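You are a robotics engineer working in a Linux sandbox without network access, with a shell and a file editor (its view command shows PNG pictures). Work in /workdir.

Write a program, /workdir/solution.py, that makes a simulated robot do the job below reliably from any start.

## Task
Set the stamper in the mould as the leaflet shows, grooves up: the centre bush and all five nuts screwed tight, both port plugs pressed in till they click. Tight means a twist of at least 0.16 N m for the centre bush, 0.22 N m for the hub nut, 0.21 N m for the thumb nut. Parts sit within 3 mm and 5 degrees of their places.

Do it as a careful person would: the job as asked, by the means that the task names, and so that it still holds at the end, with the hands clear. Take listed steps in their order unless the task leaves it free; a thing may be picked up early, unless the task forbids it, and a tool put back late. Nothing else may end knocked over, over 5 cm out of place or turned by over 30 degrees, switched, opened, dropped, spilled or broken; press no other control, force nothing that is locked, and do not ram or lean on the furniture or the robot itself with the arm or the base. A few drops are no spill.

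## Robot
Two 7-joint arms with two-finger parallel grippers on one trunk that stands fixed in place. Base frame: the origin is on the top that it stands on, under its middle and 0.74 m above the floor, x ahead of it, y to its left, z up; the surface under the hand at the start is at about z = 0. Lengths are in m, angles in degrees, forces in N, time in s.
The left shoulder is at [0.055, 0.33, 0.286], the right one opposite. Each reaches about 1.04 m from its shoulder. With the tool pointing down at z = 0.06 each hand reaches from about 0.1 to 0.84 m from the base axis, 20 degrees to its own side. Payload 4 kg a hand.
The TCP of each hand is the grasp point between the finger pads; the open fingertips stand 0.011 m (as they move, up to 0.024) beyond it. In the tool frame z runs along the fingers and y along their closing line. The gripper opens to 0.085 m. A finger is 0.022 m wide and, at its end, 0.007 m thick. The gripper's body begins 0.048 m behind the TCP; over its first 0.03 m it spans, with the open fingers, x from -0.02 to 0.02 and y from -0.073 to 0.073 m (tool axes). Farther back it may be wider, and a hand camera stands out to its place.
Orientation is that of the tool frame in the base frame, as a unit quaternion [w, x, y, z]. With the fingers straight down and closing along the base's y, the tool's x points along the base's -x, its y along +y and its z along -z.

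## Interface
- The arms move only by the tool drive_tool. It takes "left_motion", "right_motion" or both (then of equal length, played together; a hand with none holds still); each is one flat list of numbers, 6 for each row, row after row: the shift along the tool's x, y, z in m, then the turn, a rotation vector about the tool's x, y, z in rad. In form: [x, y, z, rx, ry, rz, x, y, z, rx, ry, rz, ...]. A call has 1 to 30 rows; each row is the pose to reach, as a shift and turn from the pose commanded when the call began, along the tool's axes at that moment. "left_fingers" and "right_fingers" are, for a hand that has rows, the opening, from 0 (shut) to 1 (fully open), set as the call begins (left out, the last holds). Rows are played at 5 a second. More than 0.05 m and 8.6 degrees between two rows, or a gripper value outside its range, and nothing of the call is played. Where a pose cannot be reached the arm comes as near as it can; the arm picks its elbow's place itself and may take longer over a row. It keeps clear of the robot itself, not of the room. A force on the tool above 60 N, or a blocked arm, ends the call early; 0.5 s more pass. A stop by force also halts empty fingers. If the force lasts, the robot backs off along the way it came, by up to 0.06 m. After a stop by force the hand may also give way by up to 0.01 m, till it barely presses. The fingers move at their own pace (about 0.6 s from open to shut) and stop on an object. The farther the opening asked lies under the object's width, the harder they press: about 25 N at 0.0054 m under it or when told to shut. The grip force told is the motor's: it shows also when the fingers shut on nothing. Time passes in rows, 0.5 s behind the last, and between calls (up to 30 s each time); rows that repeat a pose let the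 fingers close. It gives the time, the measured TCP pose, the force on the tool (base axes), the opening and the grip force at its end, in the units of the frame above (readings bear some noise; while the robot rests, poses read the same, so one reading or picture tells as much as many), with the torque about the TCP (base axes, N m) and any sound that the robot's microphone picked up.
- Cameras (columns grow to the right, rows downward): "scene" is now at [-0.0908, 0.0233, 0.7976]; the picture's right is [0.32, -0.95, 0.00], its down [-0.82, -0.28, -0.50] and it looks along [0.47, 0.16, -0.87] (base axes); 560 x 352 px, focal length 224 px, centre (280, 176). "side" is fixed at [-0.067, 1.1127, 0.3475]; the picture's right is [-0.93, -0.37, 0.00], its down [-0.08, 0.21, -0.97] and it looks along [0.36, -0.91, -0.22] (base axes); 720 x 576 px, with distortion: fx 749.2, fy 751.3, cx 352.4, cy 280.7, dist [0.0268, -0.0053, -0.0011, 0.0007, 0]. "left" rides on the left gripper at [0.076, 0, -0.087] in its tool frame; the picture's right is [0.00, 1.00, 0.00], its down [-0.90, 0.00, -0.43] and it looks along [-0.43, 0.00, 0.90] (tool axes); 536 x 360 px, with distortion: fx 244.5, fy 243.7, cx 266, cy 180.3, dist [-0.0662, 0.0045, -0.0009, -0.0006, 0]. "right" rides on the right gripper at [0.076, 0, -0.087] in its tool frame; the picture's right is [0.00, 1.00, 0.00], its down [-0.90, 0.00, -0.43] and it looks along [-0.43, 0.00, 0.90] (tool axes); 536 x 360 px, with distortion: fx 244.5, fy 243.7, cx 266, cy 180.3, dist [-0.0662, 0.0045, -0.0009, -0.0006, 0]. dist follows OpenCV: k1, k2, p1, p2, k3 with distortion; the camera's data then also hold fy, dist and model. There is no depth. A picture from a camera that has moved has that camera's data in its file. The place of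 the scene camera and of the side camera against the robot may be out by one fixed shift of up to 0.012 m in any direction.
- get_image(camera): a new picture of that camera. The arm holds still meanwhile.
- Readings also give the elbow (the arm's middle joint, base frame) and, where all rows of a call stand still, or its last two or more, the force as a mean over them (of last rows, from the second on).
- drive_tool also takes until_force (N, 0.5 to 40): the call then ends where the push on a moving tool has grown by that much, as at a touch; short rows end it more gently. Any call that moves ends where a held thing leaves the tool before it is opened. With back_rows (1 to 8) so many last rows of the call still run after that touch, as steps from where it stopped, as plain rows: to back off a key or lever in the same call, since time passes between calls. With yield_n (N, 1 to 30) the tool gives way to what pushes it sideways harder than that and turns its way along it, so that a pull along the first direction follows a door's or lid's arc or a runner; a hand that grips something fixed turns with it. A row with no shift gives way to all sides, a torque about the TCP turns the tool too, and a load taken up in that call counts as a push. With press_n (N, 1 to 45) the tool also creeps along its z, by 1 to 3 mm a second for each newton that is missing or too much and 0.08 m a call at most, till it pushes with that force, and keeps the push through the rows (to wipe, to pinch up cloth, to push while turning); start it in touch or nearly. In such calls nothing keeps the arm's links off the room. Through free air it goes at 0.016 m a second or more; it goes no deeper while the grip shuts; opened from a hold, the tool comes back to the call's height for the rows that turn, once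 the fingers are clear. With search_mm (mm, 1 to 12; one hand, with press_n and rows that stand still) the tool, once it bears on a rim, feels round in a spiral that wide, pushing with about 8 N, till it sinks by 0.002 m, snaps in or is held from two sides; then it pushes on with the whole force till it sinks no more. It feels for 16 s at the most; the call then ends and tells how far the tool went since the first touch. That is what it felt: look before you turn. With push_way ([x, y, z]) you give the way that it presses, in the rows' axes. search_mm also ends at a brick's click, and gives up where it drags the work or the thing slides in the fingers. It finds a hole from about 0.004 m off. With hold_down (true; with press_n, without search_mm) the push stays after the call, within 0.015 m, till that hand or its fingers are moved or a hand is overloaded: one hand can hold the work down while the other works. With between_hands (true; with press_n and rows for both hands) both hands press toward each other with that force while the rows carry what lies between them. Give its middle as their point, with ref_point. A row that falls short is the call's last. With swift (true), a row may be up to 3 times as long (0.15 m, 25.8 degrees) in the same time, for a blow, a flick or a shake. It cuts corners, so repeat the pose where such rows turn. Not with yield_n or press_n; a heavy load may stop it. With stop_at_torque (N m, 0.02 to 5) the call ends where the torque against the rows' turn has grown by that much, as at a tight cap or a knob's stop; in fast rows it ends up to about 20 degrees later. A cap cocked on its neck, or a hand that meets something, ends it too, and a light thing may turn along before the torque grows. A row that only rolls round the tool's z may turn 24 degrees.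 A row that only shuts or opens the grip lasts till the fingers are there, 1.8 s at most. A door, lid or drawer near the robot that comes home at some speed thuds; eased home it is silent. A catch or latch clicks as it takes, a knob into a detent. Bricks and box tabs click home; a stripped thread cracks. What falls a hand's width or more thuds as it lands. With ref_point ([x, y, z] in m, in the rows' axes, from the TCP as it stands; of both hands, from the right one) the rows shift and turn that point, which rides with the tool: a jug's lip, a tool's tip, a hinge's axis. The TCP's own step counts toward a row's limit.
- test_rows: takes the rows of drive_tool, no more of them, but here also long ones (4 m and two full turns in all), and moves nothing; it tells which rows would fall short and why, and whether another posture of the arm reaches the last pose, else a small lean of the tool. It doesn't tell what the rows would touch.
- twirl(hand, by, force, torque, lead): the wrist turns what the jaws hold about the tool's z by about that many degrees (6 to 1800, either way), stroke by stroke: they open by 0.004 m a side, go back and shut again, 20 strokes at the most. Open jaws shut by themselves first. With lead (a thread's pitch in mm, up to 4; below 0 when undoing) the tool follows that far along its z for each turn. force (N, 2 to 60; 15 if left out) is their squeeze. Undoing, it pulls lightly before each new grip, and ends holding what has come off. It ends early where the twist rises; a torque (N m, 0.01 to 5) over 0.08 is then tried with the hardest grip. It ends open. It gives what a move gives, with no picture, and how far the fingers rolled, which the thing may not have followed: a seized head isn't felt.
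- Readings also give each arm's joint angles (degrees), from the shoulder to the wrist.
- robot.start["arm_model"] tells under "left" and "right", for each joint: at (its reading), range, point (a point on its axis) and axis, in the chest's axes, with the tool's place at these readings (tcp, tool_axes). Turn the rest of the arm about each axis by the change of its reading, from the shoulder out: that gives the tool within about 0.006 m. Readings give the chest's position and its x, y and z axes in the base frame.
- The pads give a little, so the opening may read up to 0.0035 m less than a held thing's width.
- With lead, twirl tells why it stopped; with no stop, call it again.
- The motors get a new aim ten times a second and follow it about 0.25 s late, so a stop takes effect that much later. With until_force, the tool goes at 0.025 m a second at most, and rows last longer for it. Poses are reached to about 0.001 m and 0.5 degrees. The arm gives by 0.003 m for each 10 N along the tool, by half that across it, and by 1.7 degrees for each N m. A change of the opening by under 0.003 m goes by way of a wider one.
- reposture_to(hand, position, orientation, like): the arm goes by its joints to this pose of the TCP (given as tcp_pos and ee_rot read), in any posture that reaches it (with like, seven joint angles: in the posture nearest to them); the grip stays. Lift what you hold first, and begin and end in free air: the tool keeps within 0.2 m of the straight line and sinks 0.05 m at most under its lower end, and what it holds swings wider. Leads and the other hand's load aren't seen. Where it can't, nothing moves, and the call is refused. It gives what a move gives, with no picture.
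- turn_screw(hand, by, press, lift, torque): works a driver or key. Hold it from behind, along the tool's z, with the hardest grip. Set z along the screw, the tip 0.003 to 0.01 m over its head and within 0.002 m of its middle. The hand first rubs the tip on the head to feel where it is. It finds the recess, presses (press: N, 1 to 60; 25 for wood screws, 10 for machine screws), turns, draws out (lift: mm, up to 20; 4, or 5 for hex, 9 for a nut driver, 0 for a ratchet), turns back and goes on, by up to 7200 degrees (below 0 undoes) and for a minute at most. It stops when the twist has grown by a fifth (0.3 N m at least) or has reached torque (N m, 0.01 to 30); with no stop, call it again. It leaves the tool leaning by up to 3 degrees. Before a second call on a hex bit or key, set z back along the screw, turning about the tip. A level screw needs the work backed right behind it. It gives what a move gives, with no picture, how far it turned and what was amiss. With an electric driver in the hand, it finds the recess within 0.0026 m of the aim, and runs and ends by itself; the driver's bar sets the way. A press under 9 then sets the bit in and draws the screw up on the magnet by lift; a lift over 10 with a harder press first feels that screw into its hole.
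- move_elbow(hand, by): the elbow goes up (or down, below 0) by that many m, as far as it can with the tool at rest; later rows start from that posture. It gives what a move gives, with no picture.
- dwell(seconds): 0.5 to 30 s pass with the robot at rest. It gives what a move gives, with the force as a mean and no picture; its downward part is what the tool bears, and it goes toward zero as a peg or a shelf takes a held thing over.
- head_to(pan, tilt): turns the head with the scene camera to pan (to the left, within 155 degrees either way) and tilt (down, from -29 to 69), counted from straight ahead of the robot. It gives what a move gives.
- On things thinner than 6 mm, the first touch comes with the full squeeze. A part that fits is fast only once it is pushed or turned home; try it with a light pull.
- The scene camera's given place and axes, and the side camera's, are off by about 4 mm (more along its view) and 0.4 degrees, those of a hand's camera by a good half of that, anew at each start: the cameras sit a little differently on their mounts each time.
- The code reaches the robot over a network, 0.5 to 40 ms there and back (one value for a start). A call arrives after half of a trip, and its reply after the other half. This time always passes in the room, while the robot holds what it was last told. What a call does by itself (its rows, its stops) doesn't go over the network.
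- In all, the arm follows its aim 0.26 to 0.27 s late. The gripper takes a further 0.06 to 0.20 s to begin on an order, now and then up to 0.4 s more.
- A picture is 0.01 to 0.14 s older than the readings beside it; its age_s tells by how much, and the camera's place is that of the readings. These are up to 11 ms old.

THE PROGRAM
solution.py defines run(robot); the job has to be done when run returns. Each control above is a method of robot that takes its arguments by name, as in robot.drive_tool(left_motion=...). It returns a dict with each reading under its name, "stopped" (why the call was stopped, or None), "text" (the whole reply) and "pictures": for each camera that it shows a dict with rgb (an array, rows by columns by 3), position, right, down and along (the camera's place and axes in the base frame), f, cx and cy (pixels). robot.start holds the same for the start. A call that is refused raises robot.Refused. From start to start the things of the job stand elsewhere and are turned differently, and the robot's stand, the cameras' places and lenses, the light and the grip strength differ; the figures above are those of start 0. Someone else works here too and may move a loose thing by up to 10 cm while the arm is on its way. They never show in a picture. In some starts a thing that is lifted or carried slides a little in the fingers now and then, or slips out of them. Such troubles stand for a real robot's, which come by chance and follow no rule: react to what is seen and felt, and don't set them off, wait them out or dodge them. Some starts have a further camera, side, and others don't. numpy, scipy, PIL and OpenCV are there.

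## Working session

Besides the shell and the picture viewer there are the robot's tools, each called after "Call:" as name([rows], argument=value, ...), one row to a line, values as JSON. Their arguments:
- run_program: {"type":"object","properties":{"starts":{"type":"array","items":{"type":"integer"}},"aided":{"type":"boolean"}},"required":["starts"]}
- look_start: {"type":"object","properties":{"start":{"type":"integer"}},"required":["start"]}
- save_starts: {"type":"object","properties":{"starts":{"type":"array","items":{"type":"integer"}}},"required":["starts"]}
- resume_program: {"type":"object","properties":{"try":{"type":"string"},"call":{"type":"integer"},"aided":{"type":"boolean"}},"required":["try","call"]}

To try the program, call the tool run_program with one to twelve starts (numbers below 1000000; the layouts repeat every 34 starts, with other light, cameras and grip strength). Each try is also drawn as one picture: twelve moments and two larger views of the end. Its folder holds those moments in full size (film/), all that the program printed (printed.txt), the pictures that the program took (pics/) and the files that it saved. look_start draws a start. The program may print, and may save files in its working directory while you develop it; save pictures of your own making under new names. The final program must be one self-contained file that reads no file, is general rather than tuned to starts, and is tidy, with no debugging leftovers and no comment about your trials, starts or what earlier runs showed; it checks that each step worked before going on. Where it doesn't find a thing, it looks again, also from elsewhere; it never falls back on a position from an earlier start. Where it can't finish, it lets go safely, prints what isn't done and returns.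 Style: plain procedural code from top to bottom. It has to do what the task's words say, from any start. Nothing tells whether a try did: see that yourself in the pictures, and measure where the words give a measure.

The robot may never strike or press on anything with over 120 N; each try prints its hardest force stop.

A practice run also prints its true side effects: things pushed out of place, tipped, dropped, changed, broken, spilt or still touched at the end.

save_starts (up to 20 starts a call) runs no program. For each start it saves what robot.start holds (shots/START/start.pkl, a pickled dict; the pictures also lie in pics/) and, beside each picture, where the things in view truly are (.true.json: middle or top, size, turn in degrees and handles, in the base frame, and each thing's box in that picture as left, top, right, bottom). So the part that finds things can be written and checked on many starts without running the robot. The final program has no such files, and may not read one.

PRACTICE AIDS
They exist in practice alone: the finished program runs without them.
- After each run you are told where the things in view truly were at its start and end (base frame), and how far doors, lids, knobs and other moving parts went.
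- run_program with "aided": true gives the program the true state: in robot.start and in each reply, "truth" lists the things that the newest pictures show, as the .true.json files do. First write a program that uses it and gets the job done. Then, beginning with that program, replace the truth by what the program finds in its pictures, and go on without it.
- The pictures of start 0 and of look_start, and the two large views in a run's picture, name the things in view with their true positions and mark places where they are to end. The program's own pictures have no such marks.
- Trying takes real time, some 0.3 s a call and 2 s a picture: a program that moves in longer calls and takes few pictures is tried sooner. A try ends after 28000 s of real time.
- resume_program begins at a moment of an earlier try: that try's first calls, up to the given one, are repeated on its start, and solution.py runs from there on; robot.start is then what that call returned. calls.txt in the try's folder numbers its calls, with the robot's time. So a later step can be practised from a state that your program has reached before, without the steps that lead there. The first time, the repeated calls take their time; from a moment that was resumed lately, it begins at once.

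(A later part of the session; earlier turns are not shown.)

```bash
cd /workdir; cat > /tmp/a.py <<'E'
import pickle, json, numpy as np, glob
from PIL import Image
s=pickle.load(open('shots/0/start.pkl','rb'))
for k,v in s.items():
    if k=='pictures':
        for c,p in v.items(): print(c,{a:(b if a!='rgb' else b.shape) for a,b in p.items()})
    else: print(k,repr(v)[:3000])
for i in range(34):
    s=pickle.load(open(f'shots/{i}/start.pkl','rb'))
    t=json.load(open(f'shots/{i}/pics/000_scene.true.json'))['things']
    print(i,list(s['pictures']), s['left_tcp_pos'],s['right_tcp_pos'],s['chest position'],s['head pan, tilt'], [round(p['f']) for p in s['pictures'].values()], s['pictures']['left']['rgb'].shape)
    print('   ',' | '.join(f"{x['name'][:9]} {x['centre'][0]:.2f},{x['centre'][1]:.2f}"+(f" z{x['centre'][2]} t{x['tilt']}" if x['tilt'] or 'stamper' in x['name'] else '') for x in t))
for k in range(3):
    W=Image.new('RGB',(560*3,352*4))
    for j in range(12):
        i=k*12+j
        if i<34: W.paste(Image.open(f'shots/{i}/pics/000_scene.png'),(560*(j%3),352*(j//3)))
    W.save(f'/tmp/m{k}.png')
E
python3 /tmp/a.py; python3 -c "import cv2,scipy,numpy;print(cv2.__version__,scipy.__version__,numpy.__version__)"; python3 -c "import matplotlib"; python3 -c "import torch"; python3 -c "import sklearn"; which gcc g++ cc
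```

```text
stopped None
text 'clock: 0.0\nleft_tcp_pos: [0.0619, 0.6766, 0.3709]\nleft_ee_rot: [0.0, 0.0, 1.0, 0.0]\nleft_wrist_force: [0.1, 0.0, -0.8]\nleft_moment: [-0.01, 0.0, 0.0]\nleft_finger_gap: 0.0851\nleft_grip_force: 0.1\nleft_joint angles: [-86.0, 4.4, 4.3, 90.1, -0.3, 85.5, -89.7]\nleft_elbow: [0.0581, 0.3615, 0.7023]\nright_tcp_pos: [0.3757, 0.018, 0.3639]\nright_ee_rot: [0.0, 0.0, 1.0, 0.0]\nright_wrist_force: [-0.5, -0.7, 1.2]\nright_moment: [0.02, 0.03, -0.02]\nright_finger_gap: 0.0849\nright_grip_force: 0.0\nright_joint angles: [48.4, 21.6, 1.4, 69.0, -0.5, 89.4, 132.9]\nright_elbow: [0.17, -0.2157, 0.6753]\nchest position: [-0.0, 0.0, 0.2858]\nchest axes: [[1.0, 0.0004, 0.0], [-0.0004, 1.0, 0.0], [0.0, 0.0, 1.0]]\nhead pan, tilt: [18.6, 60.2]'
clock 0.0
left_tcp_pos [0.0619, 0.6766, 0.3709]
left_ee_rot [0.0, 0.0, 1.0, 0.0]
left_wrist_force [0.1, 0.0, -0.8]
left_moment [-0.01, 0.0, 0.0]
left_finger_gap 0.0851
left_grip_force 0.1
left_joint angles [-86.0, 4.4, 4.3, 90.1, -0.3, 85.5, -89.7]
left_elbow [0.0581, 0.3615, 0.7023]
right_tcp_pos [0.3757, 0.018, 0.3639]
right_ee_rot [0.0, 0.0, 1.0, 0.0]
right_wrist_force [-0.5, -0.7, 1.2]
right_moment [0.02, 0.03, -0.02]
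right_finger_gap 0.0849
right_grip_force 0.0
right_joint angles [48.4, 21.6, 1.4, 69.0, -0.5, 89.4, 132.9]
right_elbow [0.17, -0.2157, 0.6753]
chest position [-0.0, 0.0, 0.2858]
chest axes [[1.0, 0.0004, 0.0], [-0.0004, 1.0, 0.0], [0.0, 0.0, 1.0]]
head pan, tilt [18.6, 60.2]
scene {'position': array([-0.0908,  0.0233,  0.7976]), 'right': array([ 0.3194, -0.9476,  0.    ]), 'down': array([-0.8223, -0.2771, -0.4971]), 'along': array([ 0.471 ,  0.1588, -0.8677]), 'f': 224.3, 'cx': 280.0, 'cy': 176.0, 'age_s': 0.041, 'rgb': (352, 560, 3)}
right {'position': array([0.3007, 0.0179, 0.4505]), 'right': array([-2.2e-03,  1.0e+00,  7.0e-04]), 'down': array([0.9032, 0.0017, 0.4293]), 'along': array([ 0.4293,  0.0015, -0.9032]), 'f': 244.5, 'cx': 266.0, 'cy': 180.3, 'fy': 243.7, 'dist': array([-0.0662,  0.0045, -0.0009, -0.0006,  0.    ]), 'model': 'radial', 'age_s': 0.031, 'rgb': (360, 536, 3)}
left {'position': array([-0.0134,  0.6769,  0.4579]), 'right': array([-1.5e-03,  1.0e+00,  9.0e-04]), 'down': array([0.9033, 0.001 , 0.429 ]), 'along': array([ 0.429 ,  0.0015, -0.9033]), 'f': 244.5, 'cx': 266.0, 'cy': 180.3, 'fy': 243.7, 'dist': array([-0.0662,  0.0045, -0.0009, -0.0006,  0.    ]), 'model': 'radial', 'age_s': 0.056, 'rgb': (360, 536, 3)}
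side {'position': array([-0.067 ,  1.1127,  0.3475]), 'right': array([-0.9305, -0.3662,  0.    ]), 'down': array([-0.0815,  0.207 , -0.9749]), 'along': array([ 0.357 , -0.9072, -0.2225]), 'f': 749.2, 'cx': 352.4, 'cy': 280.7, 'fy': 751.3, 'dist': array([ 0.0268, -0.0053, -0.0011,  0.0007,  0.    ]), 'model': 'radial', 'age_s': 0.045, 'rgb': (576, 720, 3)}
arm_model {'left': {'at': [-85.95, 4.41, 4.32, 90.12, -0.33, 85.48, -89.71], 'range': [[-175.0, 175.0], [-126.0, 126.0], [-175.0, 175.0], [2.0, 145.0], [-175.0, 175.0], [-117.0, 117.0], [-175.0, 175.0]], 'point': [[0.06, 0.33, -0.1283], [0.0546, 0.3304, 0.0], [0.0494, 0.347, 0.2098], [0.0569, 0.3631, 0.4195], [0.0623, 0.5709, 0.4031], [0.0619, 0.6765, 0.3947], [0.0621, 0.6765, 0.2273]], 'axis': [[0.0, 0.0, -1.0], [-0.9975, 0.0706, 0.0], [0.0054, 0.0766, 0.997], [-1.0, -0.0045, 0.0058], [-0.0049, 0.9969, -0.0787], [-1.0, -0.0049, 0.0], [0.0, 0.0, -1.0]], 'slides': [False, False, False, False, False, False, False], 'tcp': [0.0621, 0.6765, 0.0852], 'tool_axes': [[-1.0, 0.0001, 0.0], [0.0001, 1.0, 0.0], [0.0, 0.0, -1.0]]}, 'right': {'at': [48.43, 21.63, 1.36, 68.99, -0.5, 89.38, 132.85], 'range': [[-175.0, 175.0], [-126.0, 126.0], [-175.0, 175.0], [2.0, 145.0], [-175.0, 175.0], [-117.0, 117.0], [-175.0, 175.0]], 'point': [[0.06, -0.33, -0.1283], [0.064, -0.3336, 0.0], [0.1202, -0.2798, 0.1956], [0.167, -0.2174, 0.3911], [0.304, -0.0603, 0.3888], [0.3759, 0.0175, 0.3877], [0.3758, 0.0177, 0.2202]], 'axis': [[0.0, 0.0, 1.0], [-0.7482, 0.6635, 0.0], [-0.2446, -0.2758, -0.9296], [-0.7334, 0.6798, -0.0087], [-0.6798, -0.7333, 0.0108], [-0.7333, 0.6799, 0.0], [0.0, 0.0, 1.0]], 'slides': [False, False, False, False, False, False, False], 'tcp': [0.3758, 0.0177, 0.0782], 'tool_axes': [[-1.0, -0.0004, 0.0], [-0.0004, 1.0, 0.0], [0.0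, 0.0, -1.0]]}}
0 ['scene', 'right', 'left', 'side'] [0.0619, 0.6766, 0.3709] [0.3757, 0.018, 0.3639] [-0.0, 0.0, 0.2858] [18.6, 60.2] [224, 244, 244, 749] (360, 536, 3)
    guide pil 0.23,0.64 | guide pil 0.22,0.58 | nickel st 0.43,0.54 z0.051 t0 | centre pi 0.21,0.52 | clamp rin 0.45,-0.09 | spacer sl 0.17,0.60 | spacer sl 0.16,0.55 | spacer sl 0.15,0.50 | spacer sl 0.14,0.45 | centre bu 0.19,0.43 | hub nut 0.30,-0.08 | thumb nut 0.24,-0.01 | thumb nut 0.24,-0.06 | thumb nut 0.24,-0.10 | thumb nut 0.24,-0.15 | red port  0.33,-0.23 z0.028 t7
1 ['scene', 'right', 'left', 'side'] [0.3918, 0.4894, 0.3691] [0.3761, -0.0072, 0.3475] [0.0002, -0.0, 0.2857] [1.5, 60.8] [291, 244, 244, 633] (360, 536, 3)
    guide pil 0.26,0.48 | guide pil 0.25,0.42 | nickel st 0.42,0.34 z0.051 t0 | centre pi 0.24,0.36 | clamp rin 0.43,-0.24 | spacer sl 0.20,0.44 | spacer sl 0.19,0.39 | spacer sl 0.18,0.34 | spacer sl 0.18,0.29 | centre bu 0.24,0.28 | hub nut 0.23,-0.23 | thumb nut 0.19,-0.18 | thumb nut 0.18,-0.23 | thumb nut 0.18,-0.28 | thumb nut 0.17,-0.33 | red port  0.41,-0.42
2 ['scene', 'right', 'left', 'side'] [0.3647, 0.0931, 0.3665] [0.4708, -0.2719, 0.3017] [0.0001, 0.0, 0.2859] [-17.5, 59.1] [283, 244, 244, 737] (360, 536, 3)
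    guide pil 0.20,0.26 | guide pil 0.22,0.21 | nickel st 0.48,0.18 z0.051 t0 | centre pi 0.25,0.15 | clamp rin 0.48,-0.51 | spacer sl 0.17,0.20 | spacer sl 0.19,0.15 | spacer sl 0.21,0.11 | spacer sl 0.23,0.06 | centre bu 0.27,0.09 | hub nut 0.29,-0.44 | thumb nut 0.24,-0.39 | thumb nut 0.24,-0.44 | thumb nut 0.24,-0.49 | thumb nut 0.24,-0.54 | red port  0.41,-0.34
3 ['scene', 'right', 'left', 'side'] [0.5373, -0.0808, 0.2971] [0.0655, -0.6798, 0.3478] [-0.0, -0.0001, 0.2858] [-30.3, 56.6] [242, 244, 244, 604] (360, 536, 3)
    guide pil 0.30,0.17 | guide pil 0.30,0.11 | nickel st 0.45,0.05 z0.051 t0 | centre pi 0.30,0.05 | clamp rin 0.42,-0.61 | spacer sl 0.25,0.12 | spacer sl 0.25,0.07 | spacer sl 0.25,0.02 | spacer sl 0.25,-0.03 | centre bu 0.30,-0.02 | hub nut 0.21,-0.56 | thumb nut 0.15,-0.53 | thumb nut 0.16,-0.57 | thumb nut 0.17,-0.62 | thumb nut 0.19,-0.67 | red port  0.12,-0.71 z0.011 t90
4 ['scene', 'right', 'left', 'side'] [0.454, -0.0718, 0.3812] [0.4103, -0.5748, 0.329] [-0.0, 0.0001, 0.2857] [-18.9, 53.5] [211, 244, 244, 532] (360, 536, 3)
    guide pil 0.18,0.18 | guide pil 0.20,0.12 | nickel st 0.42,0.04 z0.051 t0 | centre pi 0.21,0.06 | clamp rin 0.44,-0.62 | spacer sl 0.15,0.12 | spacer sl 0.16,0.07 | spacer sl 0.17,0.02 | spacer sl 0.18,-0.03 | centre bu 0.23,0.01 | hub nut 0.27,-0.60 | thumb nut 0.21,-0.50 | thumb nut 0.21,-0.55 | thumb nut 0.22,-0.60 | thumb nut 0.22,-0.65 | red port  0.20,-0.31
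5 ['scene', 'right', 'left', 'side'] [0.4299, 0.4567, 0.3456] [0.3732, 0.0472, 0.3214] [-0.0, 0.0001, 0.2859] [6.6, 60.4] [236, 244, 244, 596] (360, 536, 3)
    guide pil 0.28,0.50 | guide pil 0.27,0.44 | nickel st 0.47,0.43 z0.051 t0 | centre pi 0.26,0.38 | clamp rin 0.45,-0.21 | spacer sl 0.22,0.46 | spacer sl 0.22,0.41 | spacer sl 0.21,0.36 | spacer sl 0.20,0.31 | centre bu 0.26,0.31 | hub nut 0.24,-0.36 | thumb nut 0.23,-0.15 | thumb nut 0.23,-0.20 | thumb nut 0.24,-0.25 | thumb nut 0.24,-0.30 | red port  0.19,-0.15
6 ['scene', 'right', 'left', 'side'] [0.1701, 0.6624, 0.3117] [0.3754, 0.0289, 0.3518] [0.0001, 0.0001, 0.2857] [13.0, 61.0] [233, 244, 244, 781] (360, 536, 3)
    guide pil 0.24,0.62 | guide pil 0.23,0.56 | nickel st 0.45,0.59 z0.051 t0 | centre pi 0.22,0.50 | clamp rin 0.41,-0.07 | spacer sl 0.18,0.58 | spacer sl 0.17,0.53 | spacer sl 0.16,0.48 | spacer sl 0.15,0.43 | centre bu 0.20,0.43 | hub nut 0.18,-0.02 | thumb nut 0.12,0.02 | thumb nut 0.13,-0.03 | thumb nut 0.14,-0.08 | thumb nut 0.14,-0.13 | red port  0.14,-0.25 z0.017 t180
7 ['scene', 'right', 'left', 'side'] [0.4081, 0.4761, 0.2891] [0.3729, 0.0504, 0.2512] [-0.0001, 0.0, 0.2857] [17.3, 60.8] [278, 244, 244, 745] (360, 536, 3)
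    guide pil 0.28,0.64 | guide pil 0.27,0.58 | nickel st 0.43,0.51 z0.051 t0 | centre pi 0.27,0.52 | clamp rin 0.37,-0.04 | spacer sl 0.22,0.59 | spacer sl 0.22,0.54 | spacer sl 0.21,0.49 | spacer sl 0.21,0.44 | centre bu 0.26,0.45 | hub nut 0.18,-0.01 | thumb nut 0.13,0.04 | thumb nut 0.13,-0.01 | thumb nut 0.14,-0.06 | thumb nut 0.14,-0.11 | red port  0.18,0.11
8 ['scene', 'right', 'left', 'side'] [0.4052, 0.2176, 0.3503] [0.3561, -0.1209, 0.3616] [0.0, -0.0, 0.2856] [-2.6, 63.6] [252, 244, 244, 781] (360, 536, 3)
    guide pil 0.25,0.41 | guide pil 0.25,0.35 | nickel st 0.40,0.20 z0.051 t0 | centre pi 0.25,0.29 | clamp rin 0.43,-0.42 | spacer sl 0.20,0.36 | spacer sl 0.20,0.31 | spacer sl 0.20,0.26 | spacer sl 0.20,0.21 | centre bu 0.26,0.24 | hub nut 0.24,-0.36 | thumb nut 0.19,-0.31 | thumb nut 0.19,-0.36 | thumb nut 0.19,-0.41 | thumb nut 0.19,-0.46 | red port  0.23,-0.57
9 ['scene', 'right', 'left', 'side'] [0.0646, 0.8019, 0.2816] [0.3689, 0.0739, 0.3809] [-0.0001, 0.0, 0.2858] [20.1, 61.8] [219, 244, 244, 781] (360, 536, 3)
    guide pil 0.18,0.64 | guide pil 0.19,0.58 | nickel st 0.38,0.58 z0.051 t0 | centre pi 0.20,0.52 | clamp rin 0.43,-0.09 | spacer sl 0.14,0.58 | spacer sl 0.15,0.53 | spacer sl 0.15,0.48 | spacer sl 0.16,0.43 | centre bu 0.21,0.45 | hub nut 0.17,0.04 | thumb nut 0.10,0.07 | thumb nut 0.12,0.03 | thumb nut 0.14,-0.02 | thumb nut 0.15,-0.07 | red port  0.14,-0.18
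10 ['scene', 'right', 'left', 'side'] [0.4587, -0.0304, 0.3813] [0.4074, -0.4766, 0.3614] [0.0001, -0.0001, 0.2858] [-16.0, 61.8] [268, 244, 244, 781] (360, 536, 3)
    guide pil 0.23,0.20 | guide pil 0.21,0.14 | nickel st 0.48,0.18 z0.051 t0 | centre pi 0.18,0.09 | clamp rin 0.44,-0.48 | spacer sl 0.17,0.17 | spacer sl 0.15,0.13 | spacer sl 0.13,0.08 | spacer sl 0.10,0.04 | centre bu 0.16,0.02 | hub nut 0.28,-0.44 | thumb nut 0.23,-0.39 | thumb nut 0.23,-0.44 | thumb nut 0.23,-0.49 | thumb nut 0.23,-0.54 | red port  0.31,-0.64
11 ['scene', 'right', 'left', 'side'] [0.3622, 0.1013, 0.3613] [0.4008, -0.2257, 0.3784] [0.0, -0.0, 0.2858] [-16.7, 67.4] [275, 244, 244, 584] (360, 536, 3)
    guide pil 0.24,0.21 | guide pil 0.21,0.15 | nickel st 0.46,0.14 z0.051 t0 | centre pi 0.19,0.10 | clamp rin 0.45,-0.48 | spacer sl 0.17,0.18 | spacer sl 0.15,0.14 | spacer sl 0.13,0.09 | spacer sl 0.11,0.05 | centre bu 0.19,0.23 | hub nut 0.29,-0.46 | thumb nut 0.24,-0.42 | thumb nut 0.24,-0.47 | thumb nut 0.24,-0.52 | thumb nut 0.24,-0.57 | red port  0.17,-0.34
12 ['scene', 'right', 'left', 'side'] [0.3783, 0.479, 0.3376] [0.3721, 0.0558, 0.2514] [0.0001, 0.0, 0.2858] [1.6, 54.8] [219, 244, 244, 766] (360, 536, 3)
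    guide pil 0.23,0.51 | guide pil 0.23,0.45 | nickel st 0.42,0.37 z0.051 t0 | centre pi 0.23,0.39 | clamp rin 0.44,-0.28 | spacer sl 0.18,0.46 | spacer sl 0.18,0.41 | spacer sl 0.17,0.36 | spacer sl 0.17,0.31 | centre bu 0.22,0.32 | hub nut 0.26,-0.18 | thumb nut 0.21,-0.13 | thumb nut 0.21,-0.18 | thumb nut 0.21,-0.23 | thumb nut 0.21,-0.28 | red port  0.20,0.01
13 ['scene', 'right', 'left', 'side'] [0.4522, 0.0832, 0.3051] [0.4523, -0.3014, 0.2804] [-0.0002, 0.0, 0.2857] [-21.7, 55.0] [290, 244, 244, 542] (360, 536, 3)
    guide pil 0.24,0.27 | guide pil 0.23,0.21 | nickel st 0.48,0.18 z0.051 t0 | centre pi 0.22,0.15 | clamp rin 0.45,-0.47 | spacer sl 0.18,0.23 | spacer sl 0.17,0.18 | spacer sl 0.17,0.13 | spacer sl 0.16,0.08 | centre bu 0.20,0.28 | hub nut 0.30,-0.50 | thumb nut 0.25,-0.45 | thumb nut 0.25,-0.50 | thumb nut 0.25,-0.55 | thumb nut 0.25,-0.60 | red port  0.16,-0.58
14 ['scene', 'right', 'left', 'side'] [0.4508, 0.0909, 0.3071] [0.3765, -0.2635, 0.3689] [-0.0001, 0.0, 0.2857] [-5.8, 62.2] [238, 244, 244, 765] (360, 536, 3)
    guide pil 0.17,0.22 | guide pil 0.17,0.16 | nickel st 0.40,0.21 z0.051 t0 | centre pi 0.18,0.10 | clamp rin 0.44,-0.45 | spacer sl 0.12,0.16 | spacer sl 0.12,0.11 | spacer sl 0.13,0.06 | spacer sl 0.13,0.01 | centre bu 0.18,0.06 | hub nut 0.27,-0.40 | thumb nut 0.22,-0.35 | thumb nut 0.22,-0.40 | thumb nut 0.22,-0.45 | thumb nut 0.22,-0.50 | red port  0.39,-0.29
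15 ['scene', 'right', 'left', 'side'] [0.3648, 0.0926, 0.3443] [0.4615, -0.2874, 0.3196] [0.0, -0.0001, 0.2858] [-12.0, 60.2] [237, 244, 244, 781] (360, 536, 3)
    guide pil 0.29,0.22 | guide pil 0.26,0.17 | nickel st 0.48,0.17 z0.051 t0 | centre pi 0.24,0.12 | clamp rin 0.49,-0.51 | spacer sl 0.22,0.20 | spacer sl 0.20,0.16 | spacer sl 0.18,0.11 | spacer sl 0.15,0.07 | centre bu 0.25,0.25 | hub nut 0.29,-0.48 | thumb nut 0.24,-0.40 | thumb nut 0.23,-0.45 | thumb nut 0.23,-0.50 | thumb nut 0.22,-0.55 | red port  0.35,-0.37 z0.011 t90
16 ['scene', 'right', 'left', 'side'] [0.4591, 0.0264, 0.3692] [0.1942, -0.6533, 0.3724] [-0.0001, -0.0, 0.2859] [-20.3, 59.2] [232, 244, 244, 775] (360, 536, 3)
    guide pil 0.25,0.22 | guide pil 0.23,0.17 | nickel st 0.45,0.07 z0.051 t0 | centre pi 0.21,0.11 | clamp rin 0.47,-0.52 | spacer sl 0.19,0.19 | spacer sl 0.17,0.14 | spacer sl 0.16,0.10 | spacer sl 0.14,0.05 | centre bu 0.18,0.03 | hub nut 0.23,-0.64 | thumb nut 0.23,-0.44 | thumb nut 0.23,-0.49 | thumb nut 0.23,-0.54 | thumb nut 0.23,-0.59 | red port  0.35,-0.64 z0.011 t90
17 ['scene', 'right', 'left', 'side'] [0.4672, 0.2776, 0.3353] [0.3677, -0.0787, 0.3615] [0.0001, -0.0, 0.2858] [-8.5, 61.6] [244, 244, 244, 591] (360, 536, 3)
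    guide pil 0.25,0.34 | guide pil 0.24,0.28 | nickel st 0.42,0.23 z0.051 t0 | centre pi 0.22,0.22 | clamp rin 0.41,-0.44 | spacer sl 0.19,0.30 | spacer sl 0.18,0.26 | spacer sl 0.17,0.21 | spacer sl 0.15,0.16 | centre bu 0.21,0.16 | hub nut 0.23,-0.37 | thumb nut 0.19,-0.32 | thumb nut 0.18,-0.37 | thumb nut 0.17,-0.42 | thumb nut 0.17,-0.47 | red port  0.20,-0.16
18 ['scene', 'right', 'left', 'side'] [0.4052, 0.6245, 0.3144] [0.3732, 0.0482, 0.2872] [-0.0002, 0.0, 0.2858] [-6.8, 66.8] [224, 244, 244, 624] (360, 536, 3)
    guide pil 0.23,0.47 | guide pil 0.23,0.41 | nickel st 0.47,0.37 z0.051 t0 | centre pi 0.23,0.35 | clamp rin 0.48,-0.31 | spacer sl 0.18,0.42 | spacer sl 0.18,0.37 | spacer sl 0.18,0.32 | spacer sl 0.17,0.27 | centre bu 0.22,0.30 | hub nut 0.29,-0.21 | thumb nut 0.23,-0.19 | thumb nut 0.23,-0.24 | thumb nut 0.23,-0.29 | thumb nut 0.23,-0.34 | red port  0.21,-0.13
19 ['scene', 'right', 'left', 'side'] [0.4461, 0.4948, 0.3426] [0.4531, 0.08, 0.2975] [0.0, 0.0, 0.2857] [1.8, 64.5] [237, 244, 244, 781] (360, 536, 3)
    guide pil 0.22,0.42 | guide pil 0.22,0.36 | nickel st 0.41,0.30 z0.051 t0 | centre pi 0.22,0.30 | clamp rin 0.44,-0.29 | spacer sl 0.17,0.36 | spacer sl 0.17,0.32 | spacer sl 0.17,0.27 | spacer sl 0.17,0.21 | centre bu 0.23,0.23 | hub nut 0.27,-0.27 | thumb nut 0.22,-0.27 | thumb nut 0.21,-0.32 | thumb nut 0.21,-0.37 | thumb nut 0.21,-0.42 | red port  0.13,-0.10
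20 ['scene', 'right', 'left', 'side'] [0.3688, 0.5072, 0.3714] [0.3728, 0.0507, 0.3063] [0.0, -0.0, 0.2861] [18.8, 63.1] [248, 244, 244, 598] (360, 536, 3)
    guide pil 0.24,0.68 | guide pil 0.26,0.62 | nickel st 0.46,0.53 z0.051 t0 | centre pi 0.27,0.56 | clamp rin 0.38,-0.06 | spacer sl 0.21,0.62 | spacer sl 0.22,0.57 | spacer sl 0.23,0.52 | spacer sl 0.25,0.47 | centre bu 0.28,0.51 | hub nut 0.17,-0.04 | thumb nut 0.12,0.01 | thumb nut 0.12,-0.04 | thumb nut 0.12,-0.09 | thumb nut 0.13,-0.14 | red port  0.10,-0.23 z0.028 t6
21 ['scene', 'right', 'left', 'side'] [0.4595, 0.0215, 0.3816] [0.3615, -0.2843, 0.3739] [0.0, -0.0, 0.286] [-8.8, 61.8] [221, 244, 244, 714] (360, 536, 3)
    guide pil 0.17,0.24 | guide pil 0.19,0.18 | nickel st 0.45,0.19 z0.051 t0 | centre pi 0.20,0.12 | clamp rin 0.46,-0.53 | spacer sl 0.14,0.18 | spacer sl 0.15,0.13 | spacer sl 0.16,0.08 | spacer sl 0.17,0.03 | centre bu 0.22,0.05 | hub nut 0.28,-0.44 | thumb nut 0.23,-0.39 | thumb nut 0.23,-0.44 | thumb nut 0.23,-0.49 | thumb nut 0.23,-0.54 | red port  0.18,-0.39
22 ['scene', 'right', 'left', 'side'] [0.4529, -0.0798, 0.2834] [0.4173, -0.6261, 0.2981] [0.0001, 0.0001, 0.2856] [-30.9, 61.2] [219, 244, 244, 729] (360, 536, 3)
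    guide pil 0.17,0.14 | guide pil 0.19,0.09 | nickel st 0.45,-0.01 z0.051 t0 | centre pi 0.21,0.03 | clamp rin 0.44,-0.60 | spacer sl 0.14,0.08 | spacer sl 0.16,0.03 | spacer sl 0.18,-0.01 | spacer sl 0.20,-0.06 | centre bu 0.24,-0.03 | hub nut 0.29,-0.55 | thumb nut 0.24,-0.50 | thumb nut 0.24,-0.55 | thumb nut 0.24,-0.60 | thumb nut 0.24,-0.65 | red port  0.49,-0.44
23 ['scene', 'right', 'left', 'side'] [0.2056, 0.7808, 0.2846] [0.3733, 0.0463, 0.2888] [-0.0001, 0.0001, 0.2858] [21.1, 60.1] [283, 244, 244, 781] (360, 536, 3)
    guide pil 0.24,0.64 | guide pil 0.22,0.58 | nickel st 0.42,0.48 z0.051 t0 | centre pi 0.20,0.53 | clamp rin 0.41,-0.09 | spacer sl 0.18,0.61 | spacer sl 0.16,0.57 | spacer sl 0.14,0.52 | spacer sl 0.12,0.47 | centre bu 0.17,0.46 | hub nut 0.19,0.05 | thumb nut 0.13,0.09 | thumb nut 0.14,0.04 | thumb nut 0.15,-0.01 | thumb nut 0.16,-0.06 | red port  0.26,-0.25
24 ['scene', 'right', 'left', 'side'] [0.5358, -0.0906, 0.2939] [0.4634, -0.4899, 0.3659] [0.0002, 0.0, 0.2859] [-23.1, 65.3] [209, 244, 244, 781] (360, 536, 3)
    guide pil 0.19,0.17 | guide pil 0.19,0.11 | nickel st 0.39,0.12 z0.051 t0 | centre pi 0.19,0.05 | clamp rin 0.45,-0.48 | spacer sl 0.14,0.12 | spacer sl 0.14,0.07 | spacer sl 0.14,0.02 | spacer sl 0.14,-0.03 | centre bu 0.18,-0.04 | hub nut 0.30,-0.43 | thumb nut 0.25,-0.38 | thumb nut 0.25,-0.43 | thumb nut 0.24,-0.48 | thumb nut 0.24,-0.53 | red port  0.35,-0.65
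25 ['scene', 'right', 'left', 'side'] [0.5421, -0.0394, 0.2922] [0.062, -0.6746, 0.3668] [-0.0001, -0.0001, 0.2857] [-26.6, 60.8] [248, 244, 244, 588] (360, 536, 3)
    guide pil 0.19,0.17 | guide pil 0.20,0.11 | nickel st 0.44,0.06 z0.051 t0 | centre pi 0.22,0.05 | clamp rin 0.46,-0.62 | spacer sl 0.15,0.11 | spacer sl 0.17,0.06 | spacer sl 0.18,0.01 | spacer sl 0.20,-0.04 | centre bu 0.24,-0.01 | hub nut 0.25,-0.69 | thumb nut 0.16,-0.50 | thumb nut 0.17,-0.55 | thumb nut 0.19,-0.59 | thumb nut 0.21,-0.64 | red port  0.32,-0.56 z0.011 t90
26 ['scene', 'right', 'left', 'side'] [0.4097, 0.415, 0.338] [0.3761, -0.0141, 0.3012] [0.0, 0.0001, 0.2858] [6.4, 59.7] [213, 244, 244, 743] (360, 536, 3)
    guide pil 0.29,0.48 | guide pil 0.29,0.42 | nickel st 0.49,0.37 z0.051 t0 | centre pi 0.28,0.36 | clamp rin 0.45,-0.28 | spacer sl 0.24,0.43 | spacer sl 0.23,0.38 | spacer sl 0.23,0.33 | spacer sl 0.22,0.28 | centre bu 0.28,0.31 | hub nut 0.26,-0.27 | thumb nut 0.20,-0.23 | thumb nut 0.21,-0.28 | thumb nut 0.22,-0.33 | thumb nut 0.23,-0.38 | red port  0.37,-0.52 z0.017 t180
27 ['scene', 'right', 'left', 'side'] [0.5353, 0.4801, 0.2754] [0.3762, 0.0075, 0.3343] [0.0, 0.0001, 0.2857] [-14.2, 61.2] [212, 244, 244, 696] (360, 536, 3)
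    guide pil 0.23,0.34 | guide pil 0.24,0.28 | nickel st 0.47,0.27 z0.051 t0 | centre pi 0.24,0.21 | clamp rin 0.43,-0.38 | spacer sl 0.19,0.28 | spacer sl 0.19,0.23 | spacer sl 0.19,0.18 | spacer sl 0.20,0.13 | centre bu 0.18,0.34 | hub nut 0.27,-0.34 | thumb nut 0.22,-0.28 | thumb nut 0.21,-0.33 | thumb nut 0.21,-0.38 | thumb nut 0.20,-0.43 | red port  0.19,-0.18
28 ['scene', 'right', 'left', 'side'] [0.4272, 0.3365, 0.3112] [0.3714, -0.0608, 0.3172] [0.0001, 0.0002, 0.2859] [-4.1, 60.1] [245, 244, 244, 687] (360, 536, 3)
    guide pil 0.22,0.36 | guide pil 0.22,0.30 | nickel st 0.40,0.27 z0.051 t0 | centre pi 0.22,0.24 | clamp rin 0.46,-0.41 | spacer sl 0.17,0.31 | spacer sl 0.17,0.26 | spacer sl 0.17,0.21 | spacer sl 0.17,0.16 | centre bu 0.23,0.17 | hub nut 0.29,-0.41 | thumb nut 0.23,-0.30 | thumb nut 0.23,-0.35 | thumb nut 0.24,-0.40 | thumb nut 0.24,-0.45 | red port  0.17,-0.34
29 ['scene', 'right', 'left', 'side'] [0.1685, 0.6626, 0.3453] [0.374, 0.0415, 0.2514] [-0.0, 0.0, 0.2858] [20.5, 61.0] [238, 244, 244, 781] (360, 536, 3)
    guide pil 0.28,0.62 | guide pil 0.24,0.57 | nickel st 0.46,0.56 z0.051 t0 | centre pi 0.21,0.52 | clamp rin 0.45,-0.06 | spacer sl 0.21,0.61 | spacer sl 0.18,0.57 | spacer sl 0.15,0.53 | spacer sl 0.12,0.49 | centre bu 0.20,0.48 | hub nut 0.29,0.01 | thumb nut 0.23,0.02 | thumb nut 0.23,-0.03 | thumb nut 0.23,-0.08 | thumb nut 0.23,-0.13 | red port  0.14,-0.06
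30 ['scene', 'right', 'left', 'side'] [0.3645, 0.0918, 0.3351] [0.4575, -0.2937, 0.2852] [-0.0001, 0.0001, 0.2857] [-20.4, 50.0] [221, 244, 244, 674] (360, 536, 3)
    guide pil 0.27,0.30 | guide pil 0.27,0.24 | nickel st 0.45,0.21 z0.051 t0 | centre pi 0.28,0.18 | clamp rin 0.45,-0.45 | spacer sl 0.22,0.24 | spacer sl 0.23,0.19 | spacer sl 0.24,0.14 | spacer sl 0.24,0.09 | centre bu 0.29,0.11 | hub nut 0.30,-0.38 | thumb nut 0.25,-0.33 | thumb nut 0.25,-0.38 | thumb nut 0.24,-0.43 | thumb nut 0.24,-0.48 | red port  0.17,-0.53
31 ['scene', 'right', 'left', 'side'] [0.4593, -0.0216, 0.3766] [0.4025, -0.54, 0.2852] [0.0001, -0.0002, 0.2858] [-37.6, 60.4] [274, 244, 244, 781] (360, 536, 3)
    guide pil 0.25,0.09 | guide pil 0.23,0.03 | nickel st 0.42,-0.02 z0.051 t0 | centre pi 0.20,-0.03 | clamp rin 0.47,-0.62 | spacer sl 0.18,0.06 | spacer sl 0.17,0.01 | spacer sl 0.15,-0.04 | spacer sl 0.13,-0.08 | centre bu 0.19,-0.11 | hub nut 0.29,-0.54 | thumb nut 0.24,-0.49 | thumb nut 0.24,-0.54 | thumb nut 0.23,-0.59 | thumb nut 0.23,-0.64 | red port  0.15,-0.60
32 ['scene', 'right', 'left', 'side'] [0.4225, 0.4637, 0.3787] [0.3746, 0.0363, 0.3076] [0.0001, -0.0001, 0.2858] [6.5, 63.7] [247, 244, 244, 671] (360, 536, 3)
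    guide pil 0.23,0.49 | guide pil 0.22,0.43 | nickel st 0.40,0.34 z0.051 t0 | centre pi 0.21,0.37 | clamp rin 0.38,-0.31 | spacer sl 0.17,0.45 | spacer sl 0.17,0.40 | spacer sl 0.16,0.35 | spacer sl 0.16,0.30 | centre bu 0.21,0.30 | hub nut 0.21,-0.22 | thumb nut 0.16,-0.18 | thumb nut 0.16,-0.23 | thumb nut 0.16,-0.28 | thumb nut 0.15,-0.33 | red port  0.17,-0.45
33 ['scene', 'right', 'left', 'side'] [0.5406, -0.0563, 0.2847] [0.3915, -0.4896, 0.3497] [-0.0001, 0.0, 0.2857] [-18.7, 59.6] [262, 244, 244, 776] (360, 536, 3)
    guide pil 0.21,0.20 | guide pil 0.20,0.14 | nickel st 0.40,0.19 z0.051 t0 | centre pi 0.20,0.08 | clamp rin 0.44,-0.48 | spacer sl 0.15,0.16 | spacer sl 0.15,0.11 | spacer sl 0.14,0.06 | spacer sl 0.14,0.01 | centre bu 0.19,0.01 | hub nut 0.26,-0.44 | thumb nut 0.20,-0.41 | thumb nut 0.20,-0.46 | thumb nut 0.20,-0.51 | thumb nut 0.20,-0.56 | red port  0.36,-0.62
4.12.0 1.16.1 2.3.5Traceback (most recent call last):
  File "<string>", line 1, in <module>
    import matplotlib
ModuleNotFoundError: No module named 'matplotlib'
Traceback (most recent call last):
  File "<string>", line 1, in <module>
    import torch
ModuleNotFoundError: No module named 'torch'
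Traceback (most recent call last):
  File "<string>", line 1, in <module>
    import sklearn
ModuleNotFoundError: No module named 'sklearn'
which: no gcc in (/usr/local/sbin:/usr/local/bin:/usr/sbin:/usr/bin:/sbin:/bin)
which: no g++ in (/usr/local/sbin:/usr/local/bin:/usr/sbin:/usr/bin:/sbin:/bin)
which: no cc in (/usr/local/sbin:/usr/local/bin:/usr/sbin:/usr/bin:/sbin:/bin)
```

View /tmp/m0.png

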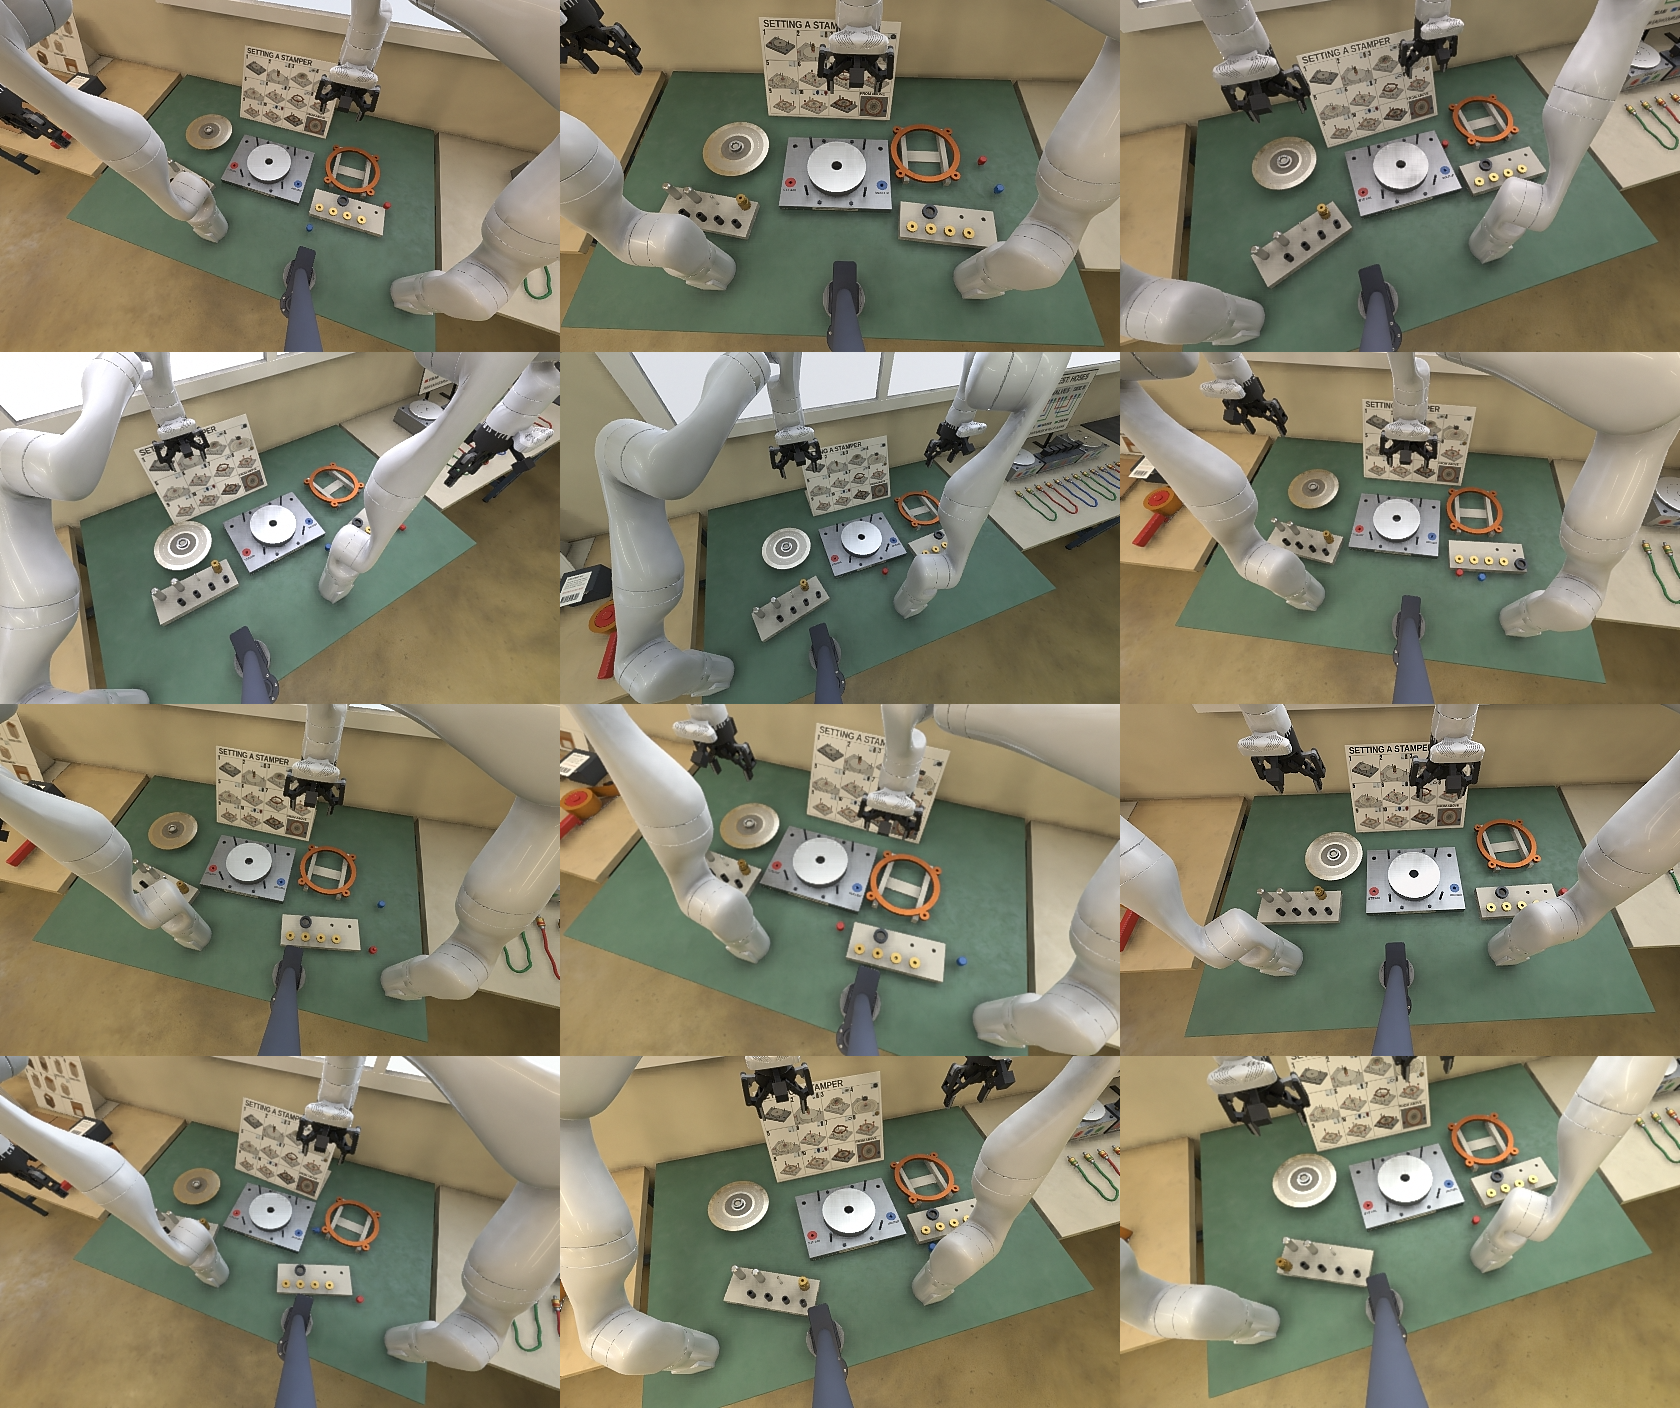

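```bash
cd /workdir; mkdir -p dev; cat > dev/lib0.py <<'E'
import numpy as np, cv2, pickle, time
from scipy.spatial.transform import Rotation as Rot
S = {}
def q2R(q): return Rot.from_quat([q[1],q[2],q[3],q[0]]).as_matrix()
def R2q(R):
    q=Rot.from_matrix(R).as_quat(); return [float(q[3]),float(q[0]),float(q[1]),float(q[2])]
def init(robot):
    S['r']=robot; S['last']=robot.start; S['n']=0
    for h in ('left','right'):
        S[h]=(np.array(robot.start[h+'_tcp_pos'],float), q2R(robot.start[h+'_ee_rot']))
def Rdown(yaw=0,pitch=0):
    return Rot.from_euler('z',yaw,degrees=True).as_matrix()@Rot.from_euler('y',pitch,degrees=True).as_matrix()@np.diag([-1.,1,-1])
def move(h,p,R=None,grip=None,step=0.04,astep=8,hold=0,**kw):
    p=np.array(p,float); p0,R0=S[h]
    if R is None: R=R0
    rv=Rot.from_matrix(R0.T@R).as_rotvec()
    n=max(1,int(np.ceil(max(np.linalg.norm(p-p0)/step,np.degrees(np.linalg.norm(rv))/astep))))
    poses=[(p0+(p-p0)*k/n,R0@Rot.from_rotvec(rv*k/n).as_matrix()) for k in range(1,n+1)]+[(p,R)]*hold
    while poses:
        part,poses=poses[:30],poses[30:]
        pa,Ra=S[h]; rows=[]
        for pp,RR in part: rows+=list(Ra.T@(pp-pa))+list(Rot.from_matrix(Ra.T@RR).as_rotvec())
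        a={h+'_motion':[float(x) for x in rows]}
        if grip is not None: a[h+'_fingers']=float(grip/0.085)
        r=S['r'].drive_tool(**a,**kw); S['last']=r; S[h]=part[-1]
        if r['stopped']:
            print('STOP',r['stopped']); S[h]=(np.array(r[h+'_tcp_pos']),q2R(r[h+'_ee_rot'])); break
    return r
def snap(c,name):
    r=S['r'].get_image(camera=c); p=r['pictures'][c]
    pickle.dump((p,{k:v for k,v in r.items() if k!='pictures'}),open(name+'.pkl','wb'))
    cv2.imwrite(name+'.png',p['rgb'][:,:,::-1]); return p
def camto(h,pos,R):
    return move(h,np.array(pos)-R@np.array([0.076,0,-0.087]),R)
E
cat dev/lib0.py > solution.py; cat >> solution.py <<'E'
def run(robot):
    init(robot)
    print([k for k in robot.start]); print(robot.start.get('truth'))
    t=time.time()
    r=move('right',[0.33,0.03,0.33],Rdown(0,0))
    print(time.time()-t,r['text'],list(r),list(r['pictures']))
    snap('right','a0')
    t=time.time()
    r=robot.get_image(camera='right'); print(time.time()-t,r['text'],list(r))
    camto('right',[0.36,0.05,0.33],Rdown(0,-20)); snap('right','a1')
    camto('right',[0.42,0.05,0.25],Rdown(0,-20)); snap('right','a2')
    r=move('right',[0.36,0.03,0.25],Rdown(0,25)); snap('right','b0')
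    r=move('right',[0.40,0.03,0.18],Rdown(0,25)); snap('right','b1')
    r=move('right',[0.40,0.03,0.18],Rdown(0,0)); snap('right','b2')
    r=move('right',[0.33,0.03,0.14],Rdown(0,0)); snap('right','b3')
    print(r['text']); print(r.get('truth'))
E
python3 - <<'E'
from PIL import Image
W=Image.new('RGB',(360*5,288*4))
for i in range(20):
    W.paste(Image.open(f'/workdir/shots/{i}/pics/000_side.png').resize((360,288)),(360*(i%5),288*(i//5)))
W.save('/tmp/m.png')
E
```

```text
(no output)
```

Call:
run_program(starts=[1], aided=true)

```text
start 1: the program ran to its end; ended at 9 s after 15 calls; force stops 0; side effects: none; picture: runs/003_start1/film.png
truly, at the start (base frame, m): guide pillar middle [0.259, 0.482, 0.053], turned 81.0 degrees; guide pillar middle [0.249, 0.423, 0.053], turned 81.0 degrees; nickel stamper middle [0.421, 0.343, 0.051], turned 87.0 degrees; centre pin middle [0.239, 0.364, 0.042], turned 81.0 degrees; clamp ring middle [0.433, -0.243, 0.031], turned -90.0 degrees; spacer sleeve middle [0.201, 0.441, 0.042], turned 81.0 degrees; spacer sleeve middle [0.193, 0.391, 0.042], turned 81.0 degrees; spacer sleeve middle [0.185, 0.342, 0.042], turned 81.0 degrees; spacer sleeve middle [0.177, 0.293, 0.042], turned 81.0 degrees; centre bush middle [0.236, 0.283, 0.053], turned -11.0 degrees; hub nut middle [0.233, -0.234, 0.033], turned 85.0 degrees; thumb nut middle [0.186, -0.18, 0.034], turned 85.0 degrees; thumb nut middle [0.181, -0.23, 0.034], turned 85.0 degrees; thumb nut middle [0.177, -0.279, 0.034], turned 85.0 degrees; thumb nut middle [0.173, -0.329, 0.034], turned 85.0 degrees; red port plug middle [0.414, -0.421, 0.017], turned -57.0 degrees
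truly, at the end (base frame, m): guide pillar middle [0.259, 0.482, 0.053], turned 81.0 degrees; guide pillar middle [0.249, 0.423, 0.053], turned 81.0 degrees; nickel stamper middle [0.421, 0.343, 0.051], turned 87.0 degrees; centre pin middle [0.239, 0.364, 0.042], turned 81.0 degrees; clamp ring middle [0.433, -0.243, 0.031], turned -90.0 degrees; spacer sleeve middle [0.201, 0.441, 0.042], turned 81.0 degrees; spacer sleeve middle [0.193, 0.391, 0.042], turned 81.0 degrees; spacer sleeve middle [0.185, 0.342, 0.042], turned 81.0 degrees; spacer sleeve middle [0.177, 0.293, 0.042], turned 81.0 degrees; centre bush middle [0.236, 0.283, 0.053], turned -11.0 degrees; hub nut middle [0.233, -0.234, 0.033], turned 85.0 degrees; thumb nut middle [0.186, -0.18, 0.034], turned 85.0 degrees; thumb nut middle [0.181, -0.23, 0.034], turned 85.0 degrees; thumb nut middle [0.177, -0.279, 0.034], turned 85.0 degrees; thumb nut middle [0.173, -0.329, 0.034], turned 85.0 degrees; red port plug middle [0.414, -0.421, 0.017], turned -57.0 degrees
low a turn about the tool's z of: [360.0, -110.0]
chest position: [0.0002, -0.0, 0.2857]
chest axes: [[1.0, 0.0, 0.0], [0.0, 1.0, 0.0], [0.0, 0.0, 1.0]]
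head pan, tilt: [1.5, 60.8]
[{'name': 'guide pillar', 'centre': [0.259, 0.482, 0.053], 'size': [0.022, 0.021, 0.09], 'yaw': 81.0, 'tilt': 0, 'foot_top_z': [0.008, 0.098]}, {'name': 'guide pillar', 'centre': [0.249, 0.423, 0.053], 'size': [0.022, 0.021, 0.09], 'yaw': 81.0, 'tilt': 0, 'foot_top_z': [0.008, 0.098]}, {'name': 'nickel stamper', 'centre': [0.421, 0.343, 0.051], 'size': [0.2, 0.2, 0.013], 'yaw': 87.0, 'tilt': 0, 'foot_top_z': [0.044, 0.057], 'handles': [[0.421, 0.343, 0.051]]}, {'name': 'centre pin', 'centre': [0.239, 0.364, 0.042], 'size': [0.007, 0.007, 0.076], 'yaw': 81.0, 'tilt': 0, 'foot_top_z': [0.004, 0.08]}, {'name': 'clamp ring', 'centre': [0.433, -0.243, 0.031], 'size': [0.212, 0.212, 0.012], 'yaw': -90.0, 'tilt': 0, 'foot_top_z': [0.025, 0.037]}, {'name': 'spacer sleeve', 'centre': [0.201, 0.441, 0.042], 'size': [0.018, 0.018, 0.031], 'yaw': 81.0, 'tilt': 0, 'foot_top_z': [0.026, 0.057]}, {'name': 'spacer sleeve', 'centre': [0.193, 0.391, 0.042], 'size': [0.018, 0.018, 0.031], 'yaw': 81.0, 'tilt': 0, 'foot_top_z': [0.026, 0.057]}, {'name': 'spacer sleeve', 'centre': [0.185, 0.342, 0.042], 'size': [0.018, 0.018, 0.031], 'yaw': 81.0, 'tilt': 0, 'foot_top_z': [0.026, 0.057]}, {'name': 'spacer sleeve', 'centre': [0.177, 0.293, 0.042], 'size': [0.018, 0.018, 0.031], 'yaw': 81.0, 'tilt': 0, 'foot_top_z': [0.026, 0.057]}, {'name': 'centre bush', 'centre': [0.236, 0.283, 0.053], 'size': [0.03, 0.03, 0.054], 'yaw': -11.0, 'tilt': 0, 'foot_top_z': [0.026, 0.08]}, {'name': 'hub nut', 'centre': [0.233, -0.234, 0.033], 'size': [0.04, 0.04, 0.014], 'yaw': 85.0, 'tilt': 0, 'foot_top_z': [0.026, 0.04]}, {'name': 'thumb nut', 'centre': [0.186, -0.18, 0.034], 'size': [0.028, 0.028, 0.016], 'yaw': 85.0, 'tilt': 0, 'foot_top_z': [0.026, 0.042]}, {'name': 'thumb nut', 'centre':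 [0.181, -0.23, 0.034], 'size': [0.028, 0.028, 0.016], 'yaw': 85.0, 'tilt': 0, 'foot_top_z': [0.026, 0.042]}, {'name': 'thumb nut', 'centre': [0.177, -0.279, 0.034], 'size': [0.028, 0.028, 0.016], 'yaw': 85.0, 'tilt': 0, 'foot_top_z': [0.026, 0.042]}, {'name': 'thumb nut', 'centre': [0.173, -0.329, 0.034], 'size': [0.028, 0.028, 0.016], 'yaw': 85.0, 'tilt': 0, 'foot_top_z': [0.026, 0.042]}, {'name': 'red port plug', 'centre': [0.414, -0.421, 0.017], 'size': [0.022, 0.021, 0.034], 'yaw': -57.0, 'tilt': 0, 'foot_top_z': [0.0, 0.034]}]
```

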